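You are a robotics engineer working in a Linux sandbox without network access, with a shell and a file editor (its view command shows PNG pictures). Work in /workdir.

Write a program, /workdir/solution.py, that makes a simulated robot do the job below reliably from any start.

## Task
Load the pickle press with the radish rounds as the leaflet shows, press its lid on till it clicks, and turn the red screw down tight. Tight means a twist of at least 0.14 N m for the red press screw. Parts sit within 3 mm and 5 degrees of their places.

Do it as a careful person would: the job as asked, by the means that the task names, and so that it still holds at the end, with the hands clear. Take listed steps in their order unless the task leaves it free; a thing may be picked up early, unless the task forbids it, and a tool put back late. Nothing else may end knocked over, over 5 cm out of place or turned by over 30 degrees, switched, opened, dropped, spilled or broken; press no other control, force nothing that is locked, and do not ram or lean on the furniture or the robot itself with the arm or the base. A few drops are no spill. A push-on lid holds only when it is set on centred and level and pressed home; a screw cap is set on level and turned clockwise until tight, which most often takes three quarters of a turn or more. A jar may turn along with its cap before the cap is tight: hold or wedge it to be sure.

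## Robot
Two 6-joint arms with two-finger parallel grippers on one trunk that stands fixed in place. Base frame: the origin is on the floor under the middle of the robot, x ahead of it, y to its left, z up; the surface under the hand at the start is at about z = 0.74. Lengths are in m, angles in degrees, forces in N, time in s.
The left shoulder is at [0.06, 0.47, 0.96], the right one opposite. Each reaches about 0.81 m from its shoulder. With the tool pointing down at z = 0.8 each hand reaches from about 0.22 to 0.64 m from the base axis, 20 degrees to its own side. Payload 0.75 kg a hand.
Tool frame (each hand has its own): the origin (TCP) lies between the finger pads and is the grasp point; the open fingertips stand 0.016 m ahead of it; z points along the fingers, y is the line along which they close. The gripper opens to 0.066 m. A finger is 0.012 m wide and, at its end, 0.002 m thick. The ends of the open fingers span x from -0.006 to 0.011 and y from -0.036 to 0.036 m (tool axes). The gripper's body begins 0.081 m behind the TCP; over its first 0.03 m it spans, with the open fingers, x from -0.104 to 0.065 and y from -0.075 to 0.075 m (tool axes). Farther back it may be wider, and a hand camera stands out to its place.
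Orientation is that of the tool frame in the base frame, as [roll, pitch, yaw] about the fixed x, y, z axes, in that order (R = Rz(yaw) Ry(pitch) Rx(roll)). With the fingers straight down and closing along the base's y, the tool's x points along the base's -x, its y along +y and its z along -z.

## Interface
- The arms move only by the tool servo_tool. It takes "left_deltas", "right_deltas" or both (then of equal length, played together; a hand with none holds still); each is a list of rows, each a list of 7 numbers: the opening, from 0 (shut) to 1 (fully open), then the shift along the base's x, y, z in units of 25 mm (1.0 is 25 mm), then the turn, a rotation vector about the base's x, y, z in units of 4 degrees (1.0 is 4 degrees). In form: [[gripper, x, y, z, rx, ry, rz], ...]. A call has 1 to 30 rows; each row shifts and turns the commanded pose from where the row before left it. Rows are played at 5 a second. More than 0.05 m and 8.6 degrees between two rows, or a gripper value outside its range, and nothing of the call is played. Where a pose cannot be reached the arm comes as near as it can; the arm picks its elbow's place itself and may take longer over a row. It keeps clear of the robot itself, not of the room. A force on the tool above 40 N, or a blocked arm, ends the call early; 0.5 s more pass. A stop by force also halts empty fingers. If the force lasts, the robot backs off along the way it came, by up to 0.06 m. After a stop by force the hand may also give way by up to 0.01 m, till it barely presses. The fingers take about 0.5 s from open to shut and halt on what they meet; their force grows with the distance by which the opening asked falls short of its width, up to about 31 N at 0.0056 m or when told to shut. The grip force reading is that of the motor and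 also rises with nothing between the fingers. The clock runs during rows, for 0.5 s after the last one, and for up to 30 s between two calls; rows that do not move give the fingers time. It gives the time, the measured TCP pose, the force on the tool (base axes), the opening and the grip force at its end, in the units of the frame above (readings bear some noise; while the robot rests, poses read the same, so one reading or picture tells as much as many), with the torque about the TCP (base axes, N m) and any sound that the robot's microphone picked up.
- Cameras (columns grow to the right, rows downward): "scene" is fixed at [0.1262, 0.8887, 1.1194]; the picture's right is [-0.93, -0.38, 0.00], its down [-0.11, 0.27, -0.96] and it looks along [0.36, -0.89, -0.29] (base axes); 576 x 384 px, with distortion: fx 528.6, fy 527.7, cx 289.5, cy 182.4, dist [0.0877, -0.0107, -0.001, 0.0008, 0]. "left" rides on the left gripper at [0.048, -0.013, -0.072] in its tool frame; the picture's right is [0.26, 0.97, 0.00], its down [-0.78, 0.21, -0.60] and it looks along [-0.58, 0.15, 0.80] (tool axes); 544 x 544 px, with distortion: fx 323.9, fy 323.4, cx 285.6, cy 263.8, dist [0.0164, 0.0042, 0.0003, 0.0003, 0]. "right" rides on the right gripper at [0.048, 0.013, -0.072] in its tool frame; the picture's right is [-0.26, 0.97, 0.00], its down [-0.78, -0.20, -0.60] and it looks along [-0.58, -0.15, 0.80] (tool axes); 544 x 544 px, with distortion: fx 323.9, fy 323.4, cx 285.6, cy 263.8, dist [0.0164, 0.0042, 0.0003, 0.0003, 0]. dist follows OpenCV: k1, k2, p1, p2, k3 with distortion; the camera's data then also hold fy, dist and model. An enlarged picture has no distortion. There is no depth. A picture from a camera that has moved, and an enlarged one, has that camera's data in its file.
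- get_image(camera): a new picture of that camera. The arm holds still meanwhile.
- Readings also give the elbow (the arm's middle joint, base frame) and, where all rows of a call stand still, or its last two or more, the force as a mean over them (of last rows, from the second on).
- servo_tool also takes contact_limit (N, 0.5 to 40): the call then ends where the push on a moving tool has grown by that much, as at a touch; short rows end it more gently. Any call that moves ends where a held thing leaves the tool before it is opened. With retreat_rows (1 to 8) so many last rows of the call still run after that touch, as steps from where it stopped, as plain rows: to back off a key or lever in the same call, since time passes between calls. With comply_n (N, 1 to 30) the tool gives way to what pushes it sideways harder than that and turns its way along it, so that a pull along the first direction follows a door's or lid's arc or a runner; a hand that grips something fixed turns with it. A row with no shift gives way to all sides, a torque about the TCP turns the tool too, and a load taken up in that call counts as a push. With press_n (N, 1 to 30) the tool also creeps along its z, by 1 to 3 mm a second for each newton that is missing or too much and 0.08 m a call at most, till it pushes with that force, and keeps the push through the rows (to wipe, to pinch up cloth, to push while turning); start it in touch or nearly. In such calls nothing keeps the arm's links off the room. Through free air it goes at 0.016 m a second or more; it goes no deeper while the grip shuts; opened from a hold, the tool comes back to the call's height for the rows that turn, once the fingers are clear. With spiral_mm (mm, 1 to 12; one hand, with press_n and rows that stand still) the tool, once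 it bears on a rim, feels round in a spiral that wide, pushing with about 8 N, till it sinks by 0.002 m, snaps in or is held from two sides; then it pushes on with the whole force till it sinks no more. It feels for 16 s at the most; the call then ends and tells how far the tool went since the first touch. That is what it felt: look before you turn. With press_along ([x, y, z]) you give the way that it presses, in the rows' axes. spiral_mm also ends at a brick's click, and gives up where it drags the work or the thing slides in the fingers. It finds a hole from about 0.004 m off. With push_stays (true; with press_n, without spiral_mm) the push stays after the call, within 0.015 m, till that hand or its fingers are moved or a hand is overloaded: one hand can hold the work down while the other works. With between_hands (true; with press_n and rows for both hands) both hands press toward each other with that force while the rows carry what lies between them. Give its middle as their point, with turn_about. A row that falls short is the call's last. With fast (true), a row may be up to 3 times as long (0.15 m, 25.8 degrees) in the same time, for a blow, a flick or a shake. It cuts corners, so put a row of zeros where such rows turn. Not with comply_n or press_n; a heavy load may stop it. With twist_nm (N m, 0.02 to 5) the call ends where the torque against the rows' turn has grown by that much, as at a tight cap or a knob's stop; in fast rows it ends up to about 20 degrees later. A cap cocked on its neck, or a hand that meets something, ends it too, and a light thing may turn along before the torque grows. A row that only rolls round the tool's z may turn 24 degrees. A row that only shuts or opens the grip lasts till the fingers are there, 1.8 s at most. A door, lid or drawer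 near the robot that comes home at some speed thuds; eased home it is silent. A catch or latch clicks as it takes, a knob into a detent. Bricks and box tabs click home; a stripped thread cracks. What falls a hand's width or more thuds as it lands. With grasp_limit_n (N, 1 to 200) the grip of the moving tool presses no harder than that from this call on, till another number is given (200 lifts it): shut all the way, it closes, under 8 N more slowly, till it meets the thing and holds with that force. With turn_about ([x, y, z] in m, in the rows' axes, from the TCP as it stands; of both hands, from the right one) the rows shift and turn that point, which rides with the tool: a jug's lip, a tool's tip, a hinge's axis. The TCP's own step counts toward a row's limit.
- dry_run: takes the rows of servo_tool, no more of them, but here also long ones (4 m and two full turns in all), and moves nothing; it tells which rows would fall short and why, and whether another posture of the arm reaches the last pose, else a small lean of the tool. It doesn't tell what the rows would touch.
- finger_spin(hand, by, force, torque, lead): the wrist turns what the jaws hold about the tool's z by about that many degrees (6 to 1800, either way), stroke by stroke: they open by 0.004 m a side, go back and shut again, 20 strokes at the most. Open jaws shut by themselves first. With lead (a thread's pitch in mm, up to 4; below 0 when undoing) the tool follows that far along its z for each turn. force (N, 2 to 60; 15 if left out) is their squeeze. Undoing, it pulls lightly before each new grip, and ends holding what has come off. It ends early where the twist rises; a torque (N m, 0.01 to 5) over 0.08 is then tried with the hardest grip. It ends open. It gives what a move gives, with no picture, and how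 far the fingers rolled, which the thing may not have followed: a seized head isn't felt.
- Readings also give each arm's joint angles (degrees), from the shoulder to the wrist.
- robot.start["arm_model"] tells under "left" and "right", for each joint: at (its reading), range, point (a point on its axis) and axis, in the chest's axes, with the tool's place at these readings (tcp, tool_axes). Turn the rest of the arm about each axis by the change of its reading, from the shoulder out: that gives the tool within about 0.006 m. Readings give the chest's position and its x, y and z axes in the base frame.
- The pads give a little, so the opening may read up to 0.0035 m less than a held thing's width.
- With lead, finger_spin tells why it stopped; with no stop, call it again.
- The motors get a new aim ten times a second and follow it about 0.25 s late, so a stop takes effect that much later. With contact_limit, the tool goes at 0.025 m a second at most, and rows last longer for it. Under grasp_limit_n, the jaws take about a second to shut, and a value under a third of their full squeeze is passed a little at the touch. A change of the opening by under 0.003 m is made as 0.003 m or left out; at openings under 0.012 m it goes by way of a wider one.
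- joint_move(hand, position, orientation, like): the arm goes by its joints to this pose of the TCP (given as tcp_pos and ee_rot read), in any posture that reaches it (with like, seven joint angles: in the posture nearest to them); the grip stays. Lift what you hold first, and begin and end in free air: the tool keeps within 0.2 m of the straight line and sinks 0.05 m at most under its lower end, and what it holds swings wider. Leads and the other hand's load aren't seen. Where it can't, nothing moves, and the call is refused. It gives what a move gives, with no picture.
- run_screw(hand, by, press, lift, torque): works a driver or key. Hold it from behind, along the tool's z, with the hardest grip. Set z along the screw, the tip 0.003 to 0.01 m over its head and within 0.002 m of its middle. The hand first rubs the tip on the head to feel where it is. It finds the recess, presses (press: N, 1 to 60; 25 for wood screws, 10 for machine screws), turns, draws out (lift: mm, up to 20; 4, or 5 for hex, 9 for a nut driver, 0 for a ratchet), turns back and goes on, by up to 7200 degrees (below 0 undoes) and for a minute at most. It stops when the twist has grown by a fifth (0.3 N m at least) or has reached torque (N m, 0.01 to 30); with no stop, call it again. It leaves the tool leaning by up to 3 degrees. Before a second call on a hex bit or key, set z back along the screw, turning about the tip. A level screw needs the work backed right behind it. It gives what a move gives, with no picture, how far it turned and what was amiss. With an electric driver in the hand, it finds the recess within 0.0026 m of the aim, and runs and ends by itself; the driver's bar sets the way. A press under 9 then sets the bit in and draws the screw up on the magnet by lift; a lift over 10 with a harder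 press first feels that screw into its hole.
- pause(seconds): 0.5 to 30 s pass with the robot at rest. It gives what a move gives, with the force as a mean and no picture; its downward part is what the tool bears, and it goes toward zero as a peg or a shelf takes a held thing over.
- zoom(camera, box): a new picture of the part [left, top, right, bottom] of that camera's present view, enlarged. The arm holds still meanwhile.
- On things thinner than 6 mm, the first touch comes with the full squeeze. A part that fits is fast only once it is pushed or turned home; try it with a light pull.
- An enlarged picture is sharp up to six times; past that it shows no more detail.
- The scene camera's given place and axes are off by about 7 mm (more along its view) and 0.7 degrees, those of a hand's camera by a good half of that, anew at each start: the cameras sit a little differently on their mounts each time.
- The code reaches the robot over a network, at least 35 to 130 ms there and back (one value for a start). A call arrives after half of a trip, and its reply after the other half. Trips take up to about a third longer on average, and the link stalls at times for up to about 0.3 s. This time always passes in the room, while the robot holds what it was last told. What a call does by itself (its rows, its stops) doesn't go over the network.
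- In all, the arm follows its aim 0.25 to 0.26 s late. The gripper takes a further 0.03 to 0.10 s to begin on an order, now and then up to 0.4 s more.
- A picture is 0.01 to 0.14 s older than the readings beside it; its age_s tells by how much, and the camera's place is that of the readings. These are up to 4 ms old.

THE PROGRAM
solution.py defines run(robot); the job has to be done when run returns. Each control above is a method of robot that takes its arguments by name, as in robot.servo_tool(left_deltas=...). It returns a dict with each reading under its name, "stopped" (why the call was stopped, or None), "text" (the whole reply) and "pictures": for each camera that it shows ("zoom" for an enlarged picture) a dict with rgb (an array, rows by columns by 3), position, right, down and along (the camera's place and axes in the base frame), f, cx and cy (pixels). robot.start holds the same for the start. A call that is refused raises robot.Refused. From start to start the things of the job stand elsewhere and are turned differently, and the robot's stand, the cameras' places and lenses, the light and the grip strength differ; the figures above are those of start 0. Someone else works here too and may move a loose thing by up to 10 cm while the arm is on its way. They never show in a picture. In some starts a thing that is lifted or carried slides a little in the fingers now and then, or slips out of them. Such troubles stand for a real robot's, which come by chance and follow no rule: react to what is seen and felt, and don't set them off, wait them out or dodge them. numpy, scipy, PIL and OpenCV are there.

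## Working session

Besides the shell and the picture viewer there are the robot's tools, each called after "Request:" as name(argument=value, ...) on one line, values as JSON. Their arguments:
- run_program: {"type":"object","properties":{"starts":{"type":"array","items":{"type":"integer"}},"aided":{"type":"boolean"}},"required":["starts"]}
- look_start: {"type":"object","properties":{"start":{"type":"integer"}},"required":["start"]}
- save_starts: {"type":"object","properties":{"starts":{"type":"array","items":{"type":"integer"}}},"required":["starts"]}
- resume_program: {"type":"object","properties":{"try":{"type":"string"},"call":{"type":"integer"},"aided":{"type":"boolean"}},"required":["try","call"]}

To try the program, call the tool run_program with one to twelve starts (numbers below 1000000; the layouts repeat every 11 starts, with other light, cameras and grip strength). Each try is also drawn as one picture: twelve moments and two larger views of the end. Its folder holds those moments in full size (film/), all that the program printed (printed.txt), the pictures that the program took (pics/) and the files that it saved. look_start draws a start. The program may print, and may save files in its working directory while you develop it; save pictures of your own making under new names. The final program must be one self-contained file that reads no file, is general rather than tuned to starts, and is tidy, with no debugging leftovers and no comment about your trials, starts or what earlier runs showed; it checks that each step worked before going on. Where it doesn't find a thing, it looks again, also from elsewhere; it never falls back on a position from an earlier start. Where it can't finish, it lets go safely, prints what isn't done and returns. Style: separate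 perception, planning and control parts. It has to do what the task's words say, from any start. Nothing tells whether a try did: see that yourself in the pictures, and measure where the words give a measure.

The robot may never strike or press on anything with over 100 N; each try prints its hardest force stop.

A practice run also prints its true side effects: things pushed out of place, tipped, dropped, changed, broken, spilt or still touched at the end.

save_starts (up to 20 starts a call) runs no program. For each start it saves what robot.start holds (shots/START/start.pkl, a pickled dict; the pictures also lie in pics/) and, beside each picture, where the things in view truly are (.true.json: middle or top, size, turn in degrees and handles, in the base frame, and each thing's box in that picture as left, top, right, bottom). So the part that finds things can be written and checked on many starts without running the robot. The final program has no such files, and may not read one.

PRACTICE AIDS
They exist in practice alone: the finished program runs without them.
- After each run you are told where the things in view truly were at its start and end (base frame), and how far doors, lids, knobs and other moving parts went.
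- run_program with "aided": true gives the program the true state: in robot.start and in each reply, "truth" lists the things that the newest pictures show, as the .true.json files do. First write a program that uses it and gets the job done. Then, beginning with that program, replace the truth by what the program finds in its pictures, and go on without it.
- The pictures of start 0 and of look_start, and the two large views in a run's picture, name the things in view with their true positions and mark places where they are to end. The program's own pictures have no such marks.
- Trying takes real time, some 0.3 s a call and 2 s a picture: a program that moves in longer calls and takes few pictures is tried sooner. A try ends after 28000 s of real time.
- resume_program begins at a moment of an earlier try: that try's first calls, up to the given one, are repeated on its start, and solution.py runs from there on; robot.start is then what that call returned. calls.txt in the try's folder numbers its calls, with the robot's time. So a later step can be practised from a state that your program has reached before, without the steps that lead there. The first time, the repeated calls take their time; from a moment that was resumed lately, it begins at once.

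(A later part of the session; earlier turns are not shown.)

```bash
cd /workdir && cat src/0_head.py src/a_geometry.py src/b_models.py
```

```text
"""Load the pickle press, press its lid on and turn the red screw down tight.

The order is the leaflet's: drain rack, four radish rounds, pressure plate,
lid, screw. The file has four parts:

  models      the shapes of the parts, of the gripper and of the arms
  perception  shapes are fitted to the edges in the hand cameras' pictures; a
              Kalman filter turns the fits into the poses of the parts and
              into the errors of the arms' readings
  planning    grasps, viewpoints and paths that are in reach and in free air
  control     the arms' soft joints, and the steps of the job with their checks

Lengths are in metres and angles in radians; poses are 4 x 4 matrices.
"""
import collections
import functools
import itertools

import cv2
import numpy as np
from scipy import ndimage
from scipy.spatial import cKDTree
from scipy.spatial.transform import Rotation


# ----------------------------------------------------------------------------
# Models, part 1: rigid poses and shapes
# ----------------------------------------------------------------------------
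MM = 1e-3
DEG = np.pi / 180
UP = np.array([0.0, 0.0, 1.0])


def unit(v):
    v = np.asarray(v, float)
    return v / np.maximum(np.linalg.norm(v, axis=-1, keepdims=True), 1e-12)


def rot(vector):
    """Rotation matrix of a rotation vector (radians)."""
    return cv2.Rodrigues(np.array(vector, float))[0]


def rotvec(matrix):
    return Rotation.from_matrix(matrix).as_rotvec()


def axis_turn(axis, angle):
    """Rotation about a coordinate axis; an array of angles gives a stack."""
    i, j = (axis + 1) % 3, (axis + 2) % 3
    R = np.zeros(np.shape(angle) + (3, 3))
    R[..., axis, axis] = 1
    R[..., i, i] = R[..., j, j] = np.cos(angle)
    R[..., j, i], R[..., i, j] = np.sin(angle), -np.sin(angle)
    return R


rx, ry, rz = (functools.partial(axis_turn, axis) for axis in range(3))


def pose(position=(0, 0, 0), rotation=np.eye(3)):
    T = np.zeros(np.broadcast_shapes(np.shape(position)[:-1], rotation.shape[:-2]) + (4, 4))
    T[..., :3, :3], T[..., :3, 3], T[..., 3, 3] = rotation, position, 1
    return T


def inverse(T):
    return pose(-T[:3, :3].T @ T[:3, 3], T[:3, :3].T)


def carry(T, points):
    return np.asarray(points) @ T[:3, :3].T + T[:3, 3]


def nudged(T, step):
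    """Pose shifted by step[:3] and turned about its own origin by step[3:]."""
    return pose(T[:3, 3] + step[:3], rot(step[3:6]) @ T[:3, :3])


def raised(T, height):
    return pose(T[..., :3, 3] + height * UP, T[..., :3, :3])


def frame_of(position, x, z):
    """Pose with that z axis, and its x axis as near to x as may be."""
    z = unit(z)
    y = unit(np.cross(z, x))
    return pose(position, np.c_[np.cross(y, z), y, z])


def pivot(point, rotation):
    """The motion that turns about a point."""
    return pose(point - rotation @ point, rotation)


def offset(T, start):
    """The step for which nudged(start, step) is T."""
    return np.r_[T[:3, 3] - start[:3, 3], rotvec(T[:3, :3] @ start[:3, :3].T)]


def sigmas(shift, turn):
    """Six standard deviations from millimetres and degrees, each one number or three."""
    return np.r_[np.broadcast_to(shift, 3) * MM, np.broadcast_to(turn, 3) * DEG]


def wrap(angle, period=2 * np.pi):
    return (angle + period / 2) % period - period / 2


def yaw_of(T):
    return np.arctan2(T[1, 0] - T[0, 1], T[0, 0] + T[1, 1])


def tilt_of(T):
    return np.arccos(np.clip(T[2, 2], -1, 1))


def circle(radius, count=36):
    a = np.arange(count) * 2 * np.pi / count
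    return (radius * np.array([np.cos(a), np.sin(a)])).T


def rounded(half_x, half_y, radius):
    """Outline of a rectangle with round corners, anticlockwise."""
    arc = np.linspace(0, np.pi / 2, 5)
    return np.concatenate([
        np.c_[sx * (half_x - radius) + radius * np.cos(arc + k * np.pi / 2),
              sy * (half_y - radius) + radius * np.sin(arc + k * np.pi / 2)]
        for k, (sx, sy) in enumerate([(1, 1), (-1, 1), (-1, -1), (1, -1)])])


def oblong(half_x, half_y):
    return np.array([[1, 1], [-1, 1], [-1, -1], [1, -1]]) * [half_x, half_y]


def ring(outline, z):
    return np.c_[outline, np.full(len(outline), z)]


class Shape:
    """A part as the cameras see it: faces that hide, and points on its edges.

    It is built in millimetres. Each edge point has a tangent, the normals of
    the two faces that meet there, a colour and a kind.
    """
    SOLID, PRINTED = range(2)

    def __init__(self):
        self.triangles = np.zeros((0, 3, 3))
        self.dots = np.zeros((0, 3))
        self._rows = []

    def _edge(self, a, b, first, second, colour, kind):
        count = int(np.ceil(np.linalg.norm(b - a) / 2.6))
        for s in (np.arange(count) + 0.5) / count:
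            self._rows.append(((a + s * (b - a)) * MM, unit(b - a), first, second, colour, kind))

    def loft(self, rings, colour, closed=True, shows=True, faint=None):
        """A solid through equal-sized anticlockwise rings, from the bottom up.

        The ring with the number faint makes no edge in a picture.
        """
        rings = np.array(rings, float)
        after = np.roll(rings, -1, axis=1)
        sides = unit(np.cross(after[1:] - rings[:-1], rings[1:] - after[:-1]))
        normals = [np.tile(-UP, (rings.shape[1], 1)), *sides, np.tile(UP, (rings.shape[1], 1))]
        for level in range(len(rings) if shows else 0):
            for k in range(rings.shape[1]):
                if level != faint:
                    self._edge(rings[level, k], after[level, k], normals[level][k],
                               normals[level + 1][k], colour, self.SOLID)
                if level < len(sides):
                    self._edge(rings[level, k], rings[level + 1, k], sides[level][k],
                               sides[level][k - 1], colour, self.SOLID)
        faces = [np.stack([rings[:-1], after[:-1], after[1:]], 2).reshape(-1, 3, 3),
                 np.stack([rings[:-1], after[1:], rings[1:]], 2).reshape(-1, 3, 3)]
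        for end in (0, -1) if closed else ():
            middle = np.tile(rings[end].mean(0), (rings.shape[1], 1))
            faces.append(np.stack([rings[end], after[end], middle], 1))
        self.triangles = np.concatenate([self.triangles] + [f * MM for f in faces])
        return self

    def prism(self, outline, bottom, top, colour, **options):
        return self.loft([ring(outline, bottom), ring(outline, top)], colour, **options)

    def line(self, outline, z, colour):
        """A closed line on a level face, with that colour on its left."""
        points = ring(outline, z)
        for a, b in zip(points, np.roll(points, -1, axis=0)):
            self._edge(a, b, UP, UP, colour, self.PRINTED)
        return self

    def done(self):
        (self.points, self.tangents, self.first, self.second,
         self.colours, self.kinds) = map(np.array, zip(*self._rows))
        return self
# ----------------------------------------------------------------------------
# Models, part 2: the parts, the gripper and the arms
# ----------------------------------------------------------------------------
TABLE = 0.74
HANDS = ("left", "right")
RADISHES = tuple(f"radish {k}" for k in range(1, 5))

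# The press as the leaflet shows it: heights over the tub's foot, and the rounds' places.
RIM, INSIDE = 66 * MM, 54 * MM
LEVELS = {"rack": 4 * MM, "radish": 11 * MM, "plate": 33 * MM, "lid": 57 * MM, "screw": 95.5 * MM}
QUARTERS = oblong(28 * MM, 28 * MM)


def part_shapes():
    """The parts, each with its origin under its middle; the screw's is under its knob."""
    tub = (Shape().prism(rounded(58.1, 58.1, 8.2), 2.7, 66, "clear", closed=False)
           .line(rounded(54.1, 54.1, 5.2), 66, "any").done())
    rack = (Shape().prism(rounded(53, 53, 2), 6.2, 7, "white")
            .prism(oblong(48.9, 1.85), 7, 25, "white")
            .prism(oblong(1.85, 48.9), 7, 14.3, "white").done())
    rack.dots = np.array([[x, y, 7] for x, y in itertools.product(
        (-40, -25, -10, 10, 25, 40), repeat=2)]) * MM
    radish = (Shape().loft([ring(circle(r), z) for r, z in
                            ((19.2, 2), (19.65, 7), (19.65, 18), (19.35, 22))], "green",
                           faint=3)
              .line(circle(17.8), 22, "white").line(circle(14.4), 22, "pink").done())
    plate = (Shape().prism(rounded(52.7, 52.7, 2), 4.2, 5.7, "yellow")
             .prism(circle(13.85), 5.7, 22, "yellow").done())
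    lid = (Shape().prism(oblong(58.05, 58.05), 9, 11.9, "teal")
           .prism(oblong(53.6, 53.6), 0, 9, "teal", shows=False)
           .prism(circle(18.95), 11.9, 34, "teal").line(circle(7.35), 34, "any").done())
    turn = np.arange(48) * 2 * np.pi / 48
    star = circle(20.7 + 3 * np.cos(6 * turn) + 0.14 * np.cos(12 * turn), 48)
    screw = (Shape().prism(star, 0, 15.25, "red")
             .loft([ring(circle(r, 24), z) for r, z in ((4.55, -40.5), (7, -36), (7, 0))], "white")
             .done())
    return {"tub": tub, "rack": rack, "plate": plate, "lid": lid, "screw": screw,
            **{name: radish for name in RADISHES}}


SHAPES = part_shapes()


def kind_of(name):
    return name.split()[0]


def other(hand):
    return HANDS[hand == "left"]


def camera_of(hand):
    return f"{hand} camera"


class Gripper:
    """The gripper's solids in the tool frame, at a given opening."""
    OPEN = 66 * MM
    TIP = np.array([2.5, 0, 16]) * MM
    # The corners of three boxes: the rail, the small camera, and the motor with the big camera.
    BODY = np.array([[[-28, -77, -110], [28, 77, -79]], [[0, -27, -100], [65, 27, -74]],
                     [[-115, -28, -230], [30, 28, -100]]]) * MM

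    def __init__(self, width):
        self.half = width / 2
        self.hull = np.concatenate(
            [list(itertools.product(*box.T)) for box in self.BODY]
            + [self.finger(side, h) * MM for side in (1, -1) for h in (0, 18, 36, 54, 74)])

    def finger(self, side, height):
        """A finger's cross-section so many millimetres above its tip, anticlockwise."""
        inner = self.half / MM + 0.09 * height
        outer = self.half / MM + min(1.5 + 0.435 * height, 25)
        corners = np.array([[7.5 + 0.2 * height, outer], [-2.5 - 0.37 * height, outer],
                            [-2.5 - 0.34 * height, inner], [7.5 + 0.29 * height, inner]])
        return ring(corners if side > 0 else corners[::-1] * [1, -1], 16 - height)

    def fingers(self):
        """The fingers' ends, which the hand's own camera sees."""
        shape = Shape()
        for side in (1, -1):
            shape.loft([self.finger(side, 38), self.finger(side, 0)], "dark", faint=0)
        return shape.done()

    def screens(self, whole):
        """Triangles that hide what lies behind the fingers, or the whole hand."""
        shape = Shape()
        for side in (1, -1):
            rings = [self.finger(side, h) for h in (88, 54, 0)]
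            rings[0][[0, 3], 0] += 6
            shape.loft(rings, "dark", shows=False)
        for low, high in self.BODY / MM if whole else ():
            shape.prism(oblong(*(high - low)[:2] / 2) + (high + low)[:2] / 2, low[2], high[2],
                        "dark", shows=False)
        return shape.triangles

    def distance(self, points):
        """About how far points in the tool frame lie outside the gripper."""
        x, y, z = np.moveaxis(points, -1, 0)
        height, side = np.minimum(16 * MM - z, 74 * MM), np.abs(y) - self.half
        finger = [0.95 * np.maximum(x - 7.5 * MM - 0.27 * height, -2.5 * MM - 0.36 * height - x),
                  0.92 * np.maximum(side - np.minimum(1.5 * MM + 0.435 * height, 25 * MM),
                                    0.09 * height - side), -height]
        boxes = [[np.maximum(low - v, v - high) for v, low, high in zip((x, y, z), *box)]
                 for box in self.BODY.astype(points.dtype)]
        return np.min([np.linalg.norm(np.maximum(d, 0), axis=0) + np.minimum(np.max(d, 0), 0)
                       for d in [finger] + boxes], 0)


class Chain:
    """An arm's joints: waist, shoulder, elbow, forearm roll, wrist pitch, wrist roll."""
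    UPPER = np.array([0.06, 0.0, 0.3])
    FOREARM = 0.3
    HAND = 0.2
    SHIFT = np.arctan2(UPPER[0], UPPER[2])
    LOWEST = np.array([-120, -95, SHIFT / DEG + 18, -120, 20, -165]) * DEG
    HIGHEST = np.array([120, 66, 160, 120, 118, 165]) * DEG

    def __init__(self, model, chest):
        self.shoulder = np.add(chest, model["point"][1])

    def forward(self, q):
        forearm = rz(q[0]) @ ry(q[1] + q[2])
        tool = forearm @ rz(q[3]) @ ry(q[4]) @ rz(q[5])
        return pose(self.shoulder + rz(q[0]) @ ry(q[1]) @ self.UPPER
                    + self.FOREARM * forearm[:, 2] + self.HAND * tool[:, 2], tool)

    def solve(self, T):
        """The angles that reach a pose (or a stack of poses), or stretch toward it."""
        x, y, z = np.moveaxis(T[..., :3, 3] - self.HAND * T[..., :3, 2] - self.shoulder, -1, 0)
        upper = np.hypot(self.UPPER[0], self.UPPER[2])
        bend = np.arccos(np.clip((x * x + y * y + z * z - upper ** 2 - self.FOREARM ** 2)
                                 / (2 * upper * self.FOREARM), -1, np.cos(10 * DEG)))
        slant = np.arctan2(np.hypot(x, y), z) - np.arctan2(self.FOREARM * np.sin(bend),
                                                           upper + self.FOREARM * np.cos(bend))
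        waist = np.arctan2(y, x)
        W = ry(-slant - bend) @ rz(-waist) @ T[..., :3, :3]
        return np.stack([waist, slant - self.SHIFT, bend + self.SHIFT,
                         np.arctan2(W[..., 1, 2], W[..., 0, 2]),
                         np.arccos(np.clip(W[..., 2, 2], -1, 1)),
                         np.arctan2(W[..., 2, 1], -W[..., 2, 0])], -1)

    def slopes(self, q):
        """The tool's step for a step of each joint."""
        here = self.forward(q)
        return np.stack([offset(self.forward(q + step), here) / 1e-6
                         for step in 1e-6 * np.eye(6)], 1)

    def forearm(self, q):
        """Points from the elbow to the wrist."""
        return self.shoulder + (ry(q[1]) @ self.UPPER + np.linspace(0, self.FOREARM, 5)[:, None]
                                * ry(q[1] + q[2])[:, 2]) @ rz(q[0]).T

    def torques(self, q):
        """What the weight of the links puts on the joints, per unit of a link's weight."""
        def energy(angles):
            elbow, middle = self.forearm(angles)[[0, 2], 2]
            return elbow / 2 + middle + carry(self.forward(angles), [-0.01, 0, -0.12])[2]

        return (energy(q) - np.array([energy(q + step) for step in 1e-6 * np.eye(6)])) / 1e-6

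    def allows(self, q):
        return ((q > self.LOWEST) & (q < self.HIGHEST)).all(-1)

    def bearing(self, point):
        """The direction in which the arm reaches out to that point."""
        return np.arctan2(*(point - self.shoulder)[1::-1])


def stated_pose(reply, hand):
    turned = Rotation.from_euler("xyz", reply[f"{hand}_ee_rot"], degrees=True)
    return pose(reply[f"{hand}_tcp_pos"], turned.as_matrix())


def tool_pose(position, bearing, tilt=0.0, roll=0.0):
    """Fingers down, then tilted outward along the bearing; the camera rides on the near side."""
    return pose(position, rz(bearing) @ ry(np.pi - tilt) @ rz(roll))
```

```bash
cd /workdir && cat src/c_vision.py src/d_search.py src/e_world.py src/ee_eyes.py
```

```text
# ----------------------------------------------------------------------------
# Perception, part 1: fitting a shape to a picture
# ----------------------------------------------------------------------------
# For each colour, the mix of red, green and blue that rises on entering it.
CONTRAST = {"teal": (-1.0, 0.5, 0.5), "yellow": (-0.5, 1.4, -0.9), "white": (-0.2, 0.1, 0.8),
            "clear": (-1.3, 0.0, 1.3), "green": (-0.9, 1.6, -0.7), "pink": (0.5, -1.0, 0.3),
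            "red": (0.9, -1.1, 0.0), "dark": (-0.4, -0.4, -0.3), "any": (0.6, 0.6, 0.6)}


class Picture:
    """A picture and its lens. Points are given in the camera's own frame."""

    def __init__(self, data):
        self.rgb = np.asarray(data["rgb"])
        self.smooth = cv2.GaussianBlur(self.rgb.astype(np.float32), (0, 0), 0.9)
        self.size = np.array(self.rgb.shape[1::-1])
        self.focal = np.array([data["f"], data.get("fy", data["f"])], float)
        self.centre = np.array([data["cx"], data["cy"]], float) - 0.5
        self.dist = np.array(data.get("dist", np.zeros(5)), float)
        axes = np.array([data["right"], data["down"], data["along"]], float).T
        self.stated = pose(data["position"], Rotation.from_matrix(axes).as_matrix())
        self.open = np.pad(np.ones(self.size[::-1] - 12, np.uint8), 6)

    def cover(self, triangles):
        """Mark the pixels behind these triangles, and a rim round them, as not open."""
        for corners in self.project(triangles[(triangles[..., 2] > 0.004).all(1)]):
            corners = np.rint(corners).astype(np.int32)
            cv2.fillConvexPoly(self.open, corners, 0)
            cv2.polylines(self.open, [corners], True, 0, 14)

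    def project(self, points):
        flat = np.clip(points[..., :2] / np.maximum(points[..., 2:], 1e-3), -2, 2)
        x, y = flat[..., 0], flat[..., 1]
        k1, k2, p1, p2, k3 = self.dist
        r2 = x * x + y * y
        gain = 1 + r2 * (k1 + r2 * (k2 + r2 * k3))
        bent = np.stack([x * gain + 2 * p1 * x * y + p2 * (r2 + 2 * x * x),
                         y * gain + 2 * p2 * x * y + p1 * (r2 + 2 * y * y)], -1)
        return bent * self.focal + self.centre

    def rays(self, pixels):
        matrix = np.eye(3)
        matrix[[0, 1], [0, 1]], matrix[:2, 2] = self.focal, self.centre
        flat = cv2.undistortPoints(np.array(pixels, float).reshape(-1, 1, 2), matrix, self.dist)
        return np.c_[flat[:, 0], np.ones(len(flat))]

    def shows(self, points, margin=4):
        pixels = self.project(points)
        return ((points[..., 2] > 0.02) & (pixels > margin).all(-1)
                & (pixels < self.size - 1 - margin).all(-1))

    def colour_at(self, pixels):
        grid = pixels.astype(np.float32).reshape(len(pixels), -1, 2)
        values = cv2.remap(self.smooth, grid, None, cv2.INTER_LINEAR,
                           borderMode=cv2.BORDER_REPLICATE)
        return values.reshape(*pixels.shape[:-1], 3)


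def behind(points, triangles, slack=0.4 * MM):
    """Which of the points lie behind a triangle, seen from the origin."""
    if not len(triangles) or not len(points):
        return np.zeros(len(points), bool)
    a, b, c = triangles.transpose(1, 0, 2)
    planes = np.stack([np.cross(b, c), np.cross(c, a), np.cross(a, b)])
    volume = np.einsum("ij,ij->i", a, planes[0])
    solid = np.abs(volume) > 1e-14
    planes = (planes[:, solid] / volume[solid, None]).astype(np.float32)
    nearer = points * (1 - slack / np.linalg.norm(points, axis=1, keepdims=True))
    weights = planes @ nearer.T.astype(np.float32)
    return ((weights.min(0) >= 0) & (weights.sum(0) > 1)).any(0)


class Outline:
    """The edge points of a shape that a picture should show, if it lies at T."""

    def __init__(self, picture, shape, T, screens):
        self.picture, self.shape, self.T = picture, shape, T
        points = carry(T, shape.points)
        eye = unit(inverse(T)[:3, 3] - shape.points)
        facing = np.c_[(shape.first * eye).sum(1), (shape.second * eye).sum(1)]
        contour = facing.prod(1) < 0
        printed = (shape.kinds == Shape.PRINTED) & (facing[:, 0] > 0.2)
        crease = (facing.min(1) > 0.1) & ((shape.first * shape.second).sum(1) < 0.6)
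        index = np.flatnonzero((contour | printed | crease) & picture.shows(points))
        cells = np.round(picture.project(points[index]) / 5).astype(int) @ [1, 1000]
        index = index[np.unique(cells * 2 + contour[index], return_index=True)[1]]

        own = carry(T, shape.triangles)
        index = index[~behind(points[index], own)]
        outward = (shape.first + shape.second)[index]
        outward[printed[index]] = np.cross(shape.tangents[index], UP)[printed[index]]
        across = unit(np.cross(points[index], shape.tangents[index] @ T[:3, :3].T))
        across *= np.sign((across * (outward @ T[:3, :3].T)).sum(1))[:, None]
        pixel = points[index, 2:] / picture.focal[0]
        keep = ~(behind(points[index] + 3 * pixel * across, screens)
                 | behind(points[index] - 3 * pixel * across, screens))
        index, across, pixel = index[keep], across[keep], pixel[keep]

        self.index, self.points = index, points[index]
        on_itself = behind(3 * (self.points + 1.5 * pixel * across), own)
        self.signed = ((contour[index] & ~on_itself) | printed[index]) & (
            shape.colours[index] != "any")
        self.pixels = picture.project(self.points)
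        along = unit(picture.project(self.points + MM * shape.tangents[index] @ T[:3, :3].T)
                     - self.pixels)
        self.normals = along[:, ::-1] * [1, -1]
        self.normals *= np.sign(((picture.project(self.points + pixel * across) - self.pixels)
                                 * self.normals).sum(1))[:, None]
        self.slopes = np.einsum("ni,nij->nj", self.normals, self._slopes(self.points))

        dots = carry(T, shape.dots)
        index = np.flatnonzero(picture.shows(dots, 10))
        for corner in oblong(2.2 * MM, 2.2 * MM):
            index = index[~behind(carry(T, shape.dots[index] + [*corner, 0]),
                                  np.concatenate([own, screens]))]
        self.dot_index, self.dots = index, dots[index]

    def _slopes(self, points):
        """Pixel motion of the points for a step of the shape's pose."""
        arms = points - self.T[:3, 3]
        motions = [np.tile(axis, (len(points), 1)) for axis in np.eye(3)]
        motions += [np.cross(axis, arms) for axis in np.eye(3)]
        here = self.picture.project(points)
        return np.stack([(self.picture.project(points + 1e-5 * m) - here) / 1e-5
                         for m in motions], -1)

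    def edges(self, reach):
        """Strength and exact offset of the picture's edges along each normal."""
        steps = np.arange(-reach - 2, reach + 3)
        line = self.pixels[:, None] + steps[:, None] * self.normals[:, None]
        along = self.normals[:, None, ::-1] * [1, -1]
        profile = sum(self.picture.colour_at(line + k * along) for k in (-1.5, 0, 1.5)) / 3
        change = (profile[:, :-2] - profile[:, 2:]) / 2
        mix = np.array([CONTRAST[c] for c in self.shape.colours[self.index]])
        rise = np.where(self.signed[:, None], np.einsum("nsc,nc->ns", change, mix),
                        np.linalg.norm(change, axis=2))
        left, middle, right = rise[:, :-2], rise[:, 1:-1], rise[:, 2:]
        peak = (middle >= left) & (middle > right) & (middle > 2.0)
        exact = steps[2:-2] + 0.5 * (right - left) / np.maximum(2 * middle - left - right, 1e-6)
        half = np.where(self.signed, 8.0, 5.0)[:, None]
        return peak * middle ** 2 / (middle ** 2 + half ** 2), np.where(peak, exact, 1e3)

    def dot_offsets(self):
        """Offsets to the dark dots nearest their places, with slopes, as rows."""
        if not len(self.dots):
            return np.zeros(0), np.zeros((0, 6)), self.dot_index
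        grid = np.stack(np.meshgrid(*[np.linspace(-7, 7, 43) * MM] * 2), -1).reshape(-1, 2)
        spots = self.dots[:, None] + grid @ self.T[:3, :2].T
        pixels = self.picture.project(spots)
        shade = self.picture.colour_at(pixels).sum(-1).reshape(-1, 43, 43)
        dip = (ndimage.gaussian_filter(shade, (0, 6, 6), mode="nearest")
               - ndimage.gaussian_filter(shade, (0, 3, 3), mode="nearest")).reshape(len(shade), -1)
        best = np.where(np.abs(grid).max(1) < 4.5 * MM, dip, -1).argmax(1)
        spread = np.linalg.norm(grid - grid[best, None], axis=2)
        shade = shade.reshape(dip.shape)
        rim = np.where((spread > 2.2 * MM) & (spread < 2.8 * MM), shade, np.inf).min(1)
        depth = np.clip(rim[:, None] - shade, 0, None) * (spread < 2.2 * MM)
        good = (depth.max(1) > 12) & (np.abs(grid[best]).max(1) < 4.2 * MM)
        found = (pixels * depth[..., None]).sum(1)[good] / depth.sum(1)[good, None]
        return ((found - self.picture.project(self.dots[good])).ravel(),
                self._slopes(self.dots[good]).reshape(-1, 6), self.dot_index[good])


def search(outline, covariance, rng):
    """The step, among those that the covariance allows, that meets most edges."""
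    spread = np.sqrt(np.einsum("ni,ij,nj->n", outline.slopes, covariance, outline.slopes))
    reach = int(np.clip(3 * np.percentile(spread, 90), 5, 90))
    strength = outline.edges(reach)[0] * np.where(outline.signed, 1, 0.3)[:, None]
    root = np.linalg.cholesky(covariance)
    slopes = outline.slopes @ root
    draws = 1.3 * rng.standard_normal((2500, 6))
    draws[0] = 0
    width = max(reach / 14, 1.2)
    for _ in range(5):
        span = np.arange(-int(3 * width), int(3 * width) + 1)
        gain = np.exp(ndimage.grey_dilation(np.log(strength + 1e-4), mode="nearest",
                                            structure=-(span[None] / width) ** 2 / 2))
        gain[:, [0, -1]] = 0
        where = np.clip(np.rint(draws @ slopes.T).astype(int) + reach, 0, 2 * reach)
        score = gain[np.arange(len(gain)), where].mean(1) - 0.004 * (draws ** 2).sum(1)
        elite = draws[np.argsort(-score)[:25]]
        scatter = np.linalg.inv(4 * np.eye(6) + slopes.T @ slopes / len(slopes) / width ** 2)
        draws = np.concatenate([elite, np.repeat(elite, 25, 0) + rng.standard_normal((625, 6))
                                @ np.linalg.cholesky(scatter).T * 0.6])
        width = max(0.65 * width, 1.0)
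    return root @ elite[0]


class Fit:
    """A shape's pose in a camera's frame, as fitted to the picture's edges.

    information and pull are the normal equations of the picture alone at T;
    share is the part of the expected outline that was really found.
    """

    def __init__(self, picture, shape, guess, covariance, screens):
        self.T, self.share, self.count, self.score = guess, 0.0, 0, -np.inf
        outline = Outline(picture, shape, guess, screens)
        self.expected = int(outline.signed.sum()) + 2 * len(outline.dots)
        if self.expected < 8 or len(outline.index) < 4:
            return
        covariance = covariance + np.diag([1e-8] * 3 + [1e-6] * 3)
        self.T = nudged(guess, search(outline, covariance, np.random.default_rng(0)))
        prior = np.linalg.inv(covariance)
        for widths in ((3.0, 2.2, 1.6), (1.6, 1.2, 1.0), (1.0, 0.9, 0.8)):
            outline = Outline(picture, shape, self.T, screens)
            if len(outline.index) < 4:
                return
            strength, offsets = outline.edges(7)
            dots, dot_slopes, self.dot_index = outline.dot_offsets()
            slopes = np.concatenate([outline.slopes, dot_slopes])
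            trust = np.r_[np.where(outline.signed, 1.0, 0.25), np.full(len(dots), 4.0)]
            rows, step = np.arange(len(offsets)), np.zeros(6)
            for width in widths:
                moved = slopes @ step
                match = strength * np.exp(-((offsets - moved[rows, None]) / width) ** 2 / 2)
                best = match.argmax(1)
                measured = np.r_[offsets[rows, best], dots]
                match = np.r_[match[rows, best],
                              1 / (1 + ((dots - moved[len(rows):]) / (2 * width)) ** 4)]
                weighted = slopes.T * (trust * match / 0.6 ** 2)
                information, pull = weighted @ slopes, weighted @ measured
                step = np.linalg.solve(information + prior, pull - prior @ offset(self.T, guess))
            self.T = nudged(self.T, step)
        self.information, self.pull = information, pull - information @ step
        self.outline, self.match, self.measured = outline, match, measured
        sure = np.r_[outline.signed, np.ones(len(dots), bool)]
        self.expected = int(outline.signed.sum()) + 2 * len(outline.dots)
        self.count = int((match[sure] > 0.25).sum())
        self.share = self.count / max(self.expected, 1)
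        if len(outline.dots) >= 5:
            self.share = (match[len(rows):] > 0.25).sum() / (2 * len(outline.dots))
        self.score = (match > 0.25).sum() - 0.6 * len(match)
        self.surprise = offset(self.T, guess) @ prior @ offset(self.T, guess)
# ----------------------------------------------------------------------------
# Perception, part 2: where in a picture a part may be
# ----------------------------------------------------------------------------
CELL = 2 * MM
CELLS = np.stack(np.meshgrid(np.arange(0.12, 0.76, CELL), np.arange(-0.46, 0.46, CELL)), -1)

# The outlines by which a part is spotted: colour, height and polygon, in millimetres.
MARKS = {"lid": [("teal", 12, oblong(58, 58))],
         "plate": [("yellow", 5, oblong(52.7, 52.7))],
         "rack": [("white", 7, oblong(53, 53))],
         "tub": [("clear", 66, rounded(58, 58, 8)), ("clear", 3, rounded(58, 58, 8))],
         "radish": [("pink", 25, circle(14.4)), ("green", 23, circle(19.6))],
         "screw": [("red", 22, circle(19))]}
# Parts that other things resemble in outline need this much of their own colour.
PURITY = {"lid": ("teal", 0.09), "screw": ("red", 0.2)}


def top_view(picture, camera, height):
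    """The picture as it falls on a level plane over the table, and the cells that it shows."""
    points = carry(inverse(camera), np.dstack([CELLS, np.full(CELLS.shape[:2], TABLE + height)]))
    pixels = picture.project(points).astype(np.float32)
    shown = cv2.remap(picture.open, pixels, None, cv2.INTER_NEAREST) > 0
    return picture.colour_at(pixels), shown & (points[..., 2] > 0.02)


def stencil(outline, yaw):
    """Two kernels that hold the inward normals along a turned outline."""
    half = int(np.linalg.norm(outline, axis=1).max() * MM / CELL) + 4
    area = np.zeros((2 * half + 1,) * 2, np.uint8)
    corners = (outline * MM / CELL) @ rz(yaw)[:2, :2].T + half
    cv2.fillPoly(area, [np.rint(corners * 16).astype(np.int32)], 255, cv2.LINE_AA, 4)
    normals = np.array(np.gradient(area.astype(np.float32)))
    return normals / np.linalg.norm(normals, axis=0).sum()


def spots(picture, camera, kind, count):
    """The likeliest places and turns of such a part on the table, the best first."""
    yaws = [0.0] if kind in ("radish", "screw") else np.arange(-45, 45, 6) * DEG
    scores = np.zeros((len(yaws), *CELLS.shape[:2]), np.float32)
    for colour, height, outline in MARKS[kind]:
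        view, shown = top_view(picture, camera, height * MM)
        tint = cv2.GaussianBlur(view @ np.float32(CONTRAST[colour]), (0, 0),
                                3.0 if kind == "screw" else 1.3)
        slope = np.array(np.gradient(tint))
        slope *= shown / np.hypot(np.linalg.norm(slope, axis=0), 8.0 if kind == "screw" else 4.0)
        for score, yaw in zip(scores, yaws):
            for field, kernel in zip(slope, stencil(outline, yaw)):
                score += cv2.filter2D(field, -1, kernel, borderType=cv2.BORDER_CONSTANT)
    best = scores.max(0) / len(MARKS[kind])
    rows, columns = np.nonzero((best == ndimage.maximum_filter(best, 15)) & (best > 0.22))
    order = np.argsort(-best[rows, columns])[:count]
    return [(CELLS[r, c], yaws[scores[:, r, c].argmax()], best[r, c])
            for r, c in zip(rows[order], columns[order])]


def resting_poses(kind, place, yaw):
    """The ways in which a part may lie there, each with its standard deviations."""
    def at(height, rotation):
        return pose([*place, TABLE + height * MM], rotation)

    if kind == "screw":
        return [(at(24, rz(turn) @ rx(np.pi / 2)) @ pose([0, 0, -7.6 * MM]),
                 sigmas((6, 6, 4), (4, 4, 12))) for turn in np.arange(0, 360, 30) * DEG]
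    if kind == "radish":
        tilts = [np.eye(3)] + [rot([*axis, 0]) for axis in circle(20 * DEG, 6)]
        return [(at(25, tilt) @ pose([0, 0, -22 * MM]), sigmas((4, 4, 4), (6, 6, 0.1)))
                for tilt in tilts]
    return [(at(0, rz(yaw + turn)), sigmas((4, 4, 0.15), (0.08, 0.08, 4)))
            for turn in ((0, np.pi / 2) if kind == "rack" else (0,))]
# ----------------------------------------------------------------------------
# Perception, part 3: the estimate of where everything is
# ----------------------------------------------------------------------------
class World:
    """A Kalman filter over the parts' poses, the cameras' mounts and the joints' errors.

    Each frame is kept relative to its parent: the room (None), a hand or the
    tub. A hand's frame follows from its joints' readings, their lasting offsets
    and their play, which is new after each move.
    """
    PLAY = np.array([0.07, 0.08, 0.10, 0.12, 0.12, 0.20]) * DEG

    def __init__(self, chains):
        self.chains = chains
        self.value, self.slot, self.parent, self.angles, self.width = {}, {}, {}, {}, {}
        self.covariance = np.zeros((0, 0))
        for hand in HANDS:
            self.angles[hand] = np.zeros(6)
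            self.set((hand, "offset"), np.zeros(6), np.full(6, 2.2 * DEG))
            self.set((hand, "play"), np.zeros(6), self.PLAY)

    def set(self, key, value, sigma, parent=None):
        """Start a frame afresh, unrelated to all else."""
        if key not in self.slot:
            self.slot[key] = len(self.covariance) + np.arange(6)
            self.covariance = np.pad(self.covariance, (0, 6))
        slot = self.slot[key]
        self.covariance[slot], self.covariance[:, slot] = 0, 0
        self.covariance[slot, slot] = np.square(sigma)
        self.value[key], self.parent[key] = value, parent

    def forget(self, name):
        for child in [key for key, parent in self.parent.items() if parent == name]:
            self.forget(child)
        del self.value[name], self.parent[name]

    def parts(self):
        return [name for name in SHAPES if name in self.value]

    def held(self, hand):
        return next((name for name in self.parts() if self.parent[name] == hand), None)

    def error(self, hand):
        """What must be added to a hand's joint readings."""
        return self.value[hand, "offset"] + self.value[hand, "play"]

    def frame(self, name, seen_from=None):
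        if seen_from is not None:
            return inverse(self.frame(seen_from)) @ self.frame(name)
        if name in HANDS:
            return self.chains[name].forward(self.angles[name] + self.error(name))
        parent = self.parent[name]
        return self.value[name] if parent is None else self.frame(parent) @ self.value[name]

    def _keys(self, name):
        if name is None:
            return []
        if name in HANDS:
            return [(name, "offset"), (name, "play")]
        return [name] + self._keys(self.parent[name])

    def _stepped(self, key, step):
        value = self.value[key]
        return value + step if value.ndim == 1 else nudged(value, step)

    def _slopes(self, name, seen_from):
        """How the relative pose changes with the state."""
        here = self.frame(name, seen_from)
        slopes = np.zeros((6, len(self.covariance)))
        for key in set(self._keys(name)) ^ set(self._keys(seen_from)):
            value = self.value[key]
            for column, step in zip(self.slot[key], 1e-6 * np.eye(6)):
                self.value[key] = self._stepped(key, step)
                slopes[:, column] = offset(self.frame(name, seen_from), here) / 1e-6
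                self.value[key] = value
        return slopes

    def spread(self, name, seen_from=None):
        """Covariance of the relative pose."""
        slopes = self._slopes(name, seen_from)
        return slopes @ self.covariance @ slopes.T

    def moved(self, hand, angles):
        """Take new joint readings: the farther a joint went, the less its old play counts."""
        kept = np.exp(-np.maximum(np.abs(angles - self.angles[hand]) - 0.03 * DEG, 0) / (3 * DEG))
        slot = self.slot[hand, "play"]
        self.covariance[slot] *= kept[:, None]
        self.covariance[:, slot] *= kept
        self.covariance[slot, slot] += (1 - kept ** 2) * self.PLAY ** 2
        self.value[hand, "play"] = kept * self.value[hand, "play"]
        self.angles[hand] = angles

    def loosen(self, name, sigma, axes=np.eye(3)):
        """The part may have shifted on its parent by so much along the given axes."""
        root = np.kron(np.eye(2), axes) * sigma
        self.covariance[np.ix_(self.slot[name], self.slot[name])] += root @ root.T

    def attach(self, name, parent):
        """From now on the part moves with that parent."""
        slot, slopes = self.slot[name], self._slopes(name, parent)
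        self.value[name], self.parent[name] = self.frame(name, parent), parent
        self.covariance[slot] = slopes @ self.covariance
        self.covariance[:, slot] = self.covariance @ slopes.T

    def measure(self, name, seen_from, T, information, pull=np.zeros(6)):
        """Take in normal equations for the relative pose, set up at T."""
        start, step = dict(self.value), np.zeros(len(self.covariance))
        for _ in range(2):
            slopes = self._slopes(name, seen_from)
            miss = offset(self.frame(name, seen_from), T) - slopes @ step
            cross = self.covariance @ slopes.T
            gain = cross @ np.linalg.inv(np.eye(6) + information @ slopes @ cross)
            step = gain @ (pull - information @ miss)
            self.value = dict(start)
            self.value = {key: self._stepped(key, step[self.slot[key]]) for key in start}
        self.covariance -= gain @ information @ cross.T
        self.covariance = (self.covariance + self.covariance.T) / 2

    def impose(self, name, seen_from, T, sigma):
        """Take in that the relative pose is T, as far as sigma is finite."""
        self.measure(name, seen_from, T, np.diag(1 / np.square(sigma)))
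# ----------------------------------------------------------------------------
# Perception, part 4: looking
# ----------------------------------------------------------------------------
class View:
    """One picture of a hand's camera, and what the world learns from it."""

    def __init__(self, world, hand, picture):
        self.world, self.hand, self.picture = world, hand, picture
        self.camera = camera_of(hand)
        picture.cover(self.hands())

    def hands(self):
        """The grippers' triangles in the camera's frame."""
        return np.concatenate([carry(self.world.frame(hand, self.camera),
                                     Gripper(self.world.width[hand]).screens(hand != self.hand))
                               for hand in HANDS])

    def screens(self, name):
        """All that may hide the part."""
        return np.concatenate([self.hands()] + [
            carry(self.world.frame(part, self.camera), SHAPES[part].triangles)
            for part in self.world.parts() if part != name])

    def accept(self, name, fit):
        """Take in a fit, but trust it no further than the model's edges are exact."""
        points = fit.outline.points
        middle = points.mean(0)
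        distance, radius = np.linalg.norm(middle), np.linalg.norm(points.std(0)) + MM
        edge = 0.08 * MM + 0.25 * distance / self.picture.focal[0]
        root = np.zeros((6, 7))
        root[:3, :3] = edge * np.eye(3)
        root[:3, 6] = 0.8 * edge * middle / radius
        root[3:, 3:6] = edge / radius * np.eye(3)
        damping = np.linalg.inv(np.eye(6) + fit.information @ root @ root.T)
        self.world.measure(name, self.camera, fit.T, damping @ fit.information, damping @ fit.pull)

    def fingers(self):
        """Learn from the fingers how the camera sits on the hand."""
        fit = Fit(self.picture, Gripper(self.world.width[self.hand]).fingers(),
                  self.world.frame(self.hand, self.camera),
                  self.world.spread(self.hand, self.camera), np.zeros((0, 3, 3)))
        if fit.share > 0.6:
            self.accept(self.hand, fit)
        return fit.share > 0.6

    def fit(self, name, covariance):
        return Fit(self.picture, SHAPES[name], self.world.frame(name, self.camera),
                   covariance, self.screens(name))

    def track(self, name):
        """True if the part is seen, False if it is missed, None if this view can't tell."""
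        fit = self.fit(name, self.world.spread(name, self.camera))
        if fit.expected < 16:
            return None
        if fit.share < 0.66 or fit.surprise > 30:
            return False
        self.accept(name, fit)
        return True

    def find(self, name):
        """Search the picture for a part whose place is not known."""
        world, kind = self.world, kind_of(name)
        for place, yaw, _ in spots(self.picture, world.frame(self.camera), kind, 6):
            if any(np.linalg.norm(world.frame(part)[:2, 3] - place) < 25 * MM
                   for part in world.parts()):
                continue
            tries = []
            for T, sigma in resting_poses(kind, place, yaw):
                world.set(name, T, sigma)
                ray = unit(world.frame(name, self.camera)[:3, 3])
                information = np.linalg.inv(world.spread(name, self.camera))
                information[:3, :3] += (np.eye(3) - np.outer(ray, ray)) / (8 * MM) ** 2
                tries.append((self.fit(name, np.linalg.inv(information)), T, sigma))
            fit, T, sigma = max(tries, key=lambda t: t[0].score)
            if self.convinced(name, fit):
                world.set(name, T, sigma * [20, 20, 1, 1, 1, 5])
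                self.accept(name, fit)
                return True
            world.forget(name)
        return False

    def convinced(self, name, fit):
        """Whether most of the part is in the open, and has its outline and its colour."""
        if fit.share < 0.8 or fit.count < 20 or fit.surprise > 22:
            return False
        points = carry(fit.T, SHAPES[name].points)
        outline, (colour, least) = fit.outline, PURITY.get(kind_of(name), (None, None))
        if (self.picture.shows(points) & ~behind(points, self.hands())).mean() < 0.7:
            return False
        if colour is None:
            return True
        own = outline.signed & (SHAPES[name].colours[outline.index] == colour)
        rgb = self.picture.colour_at((outline.pixels - 2.5 * outline.normals)[own])
        return own.any() and np.median(rgb @ CONTRAST[colour] / rgb.sum(1)) > least


class Eyes:
    """Takes the pictures."""

    def __init__(self, robot, world):
        self.robot, self.world, self.mounts = robot, world, {}
        for hand in HANDS:
            self.mounts[hand] = (inverse(stated_pose(robot.start, hand))
                                 @ Picture(robot.start["pictures"][hand]).stated)
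            world.set(camera_of(hand), self.mounts[hand], sigmas(4.5, 0.35), hand)
        self.lenses = {hand: Picture(robot.start["pictures"][hand]) for hand in HANDS}

    def view(self, hand, around=None):
        """A new picture, enlarged round a part if one is named."""
        box = None if around is None else self.box(hand, around)
        if box is None:
            picture = Picture(self.robot.get_image(camera=hand)["pictures"][hand])
        else:
            picture = Picture(self.robot.zoom(camera=hand, box=box)["pictures"]["zoom"])
        self.world.moved(hand, self.world.chains[hand].solve(
            picture.stated @ inverse(self.mounts[hand])))
        return View(self.world, hand, picture)

    def box(self, hand, name):
        """The square round a part in the camera's whole picture, if it is worth enlarging."""
        lens = self.lenses[hand]
        pixels = lens.project(carry(self.world.frame(name, camera_of(hand)), SHAPES[name].points))
        half = max(0.55 * np.ptp(pixels, axis=0).max() + 14, 48)
        if half > 0.4 * lens.size.min():
            return None
        middle = np.clip((pixels.min(0) + pixels.max(0)) / 2, half, lens.size - half)
        return [int(v) for v in np.r_[middle - half, middle + half]]
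```

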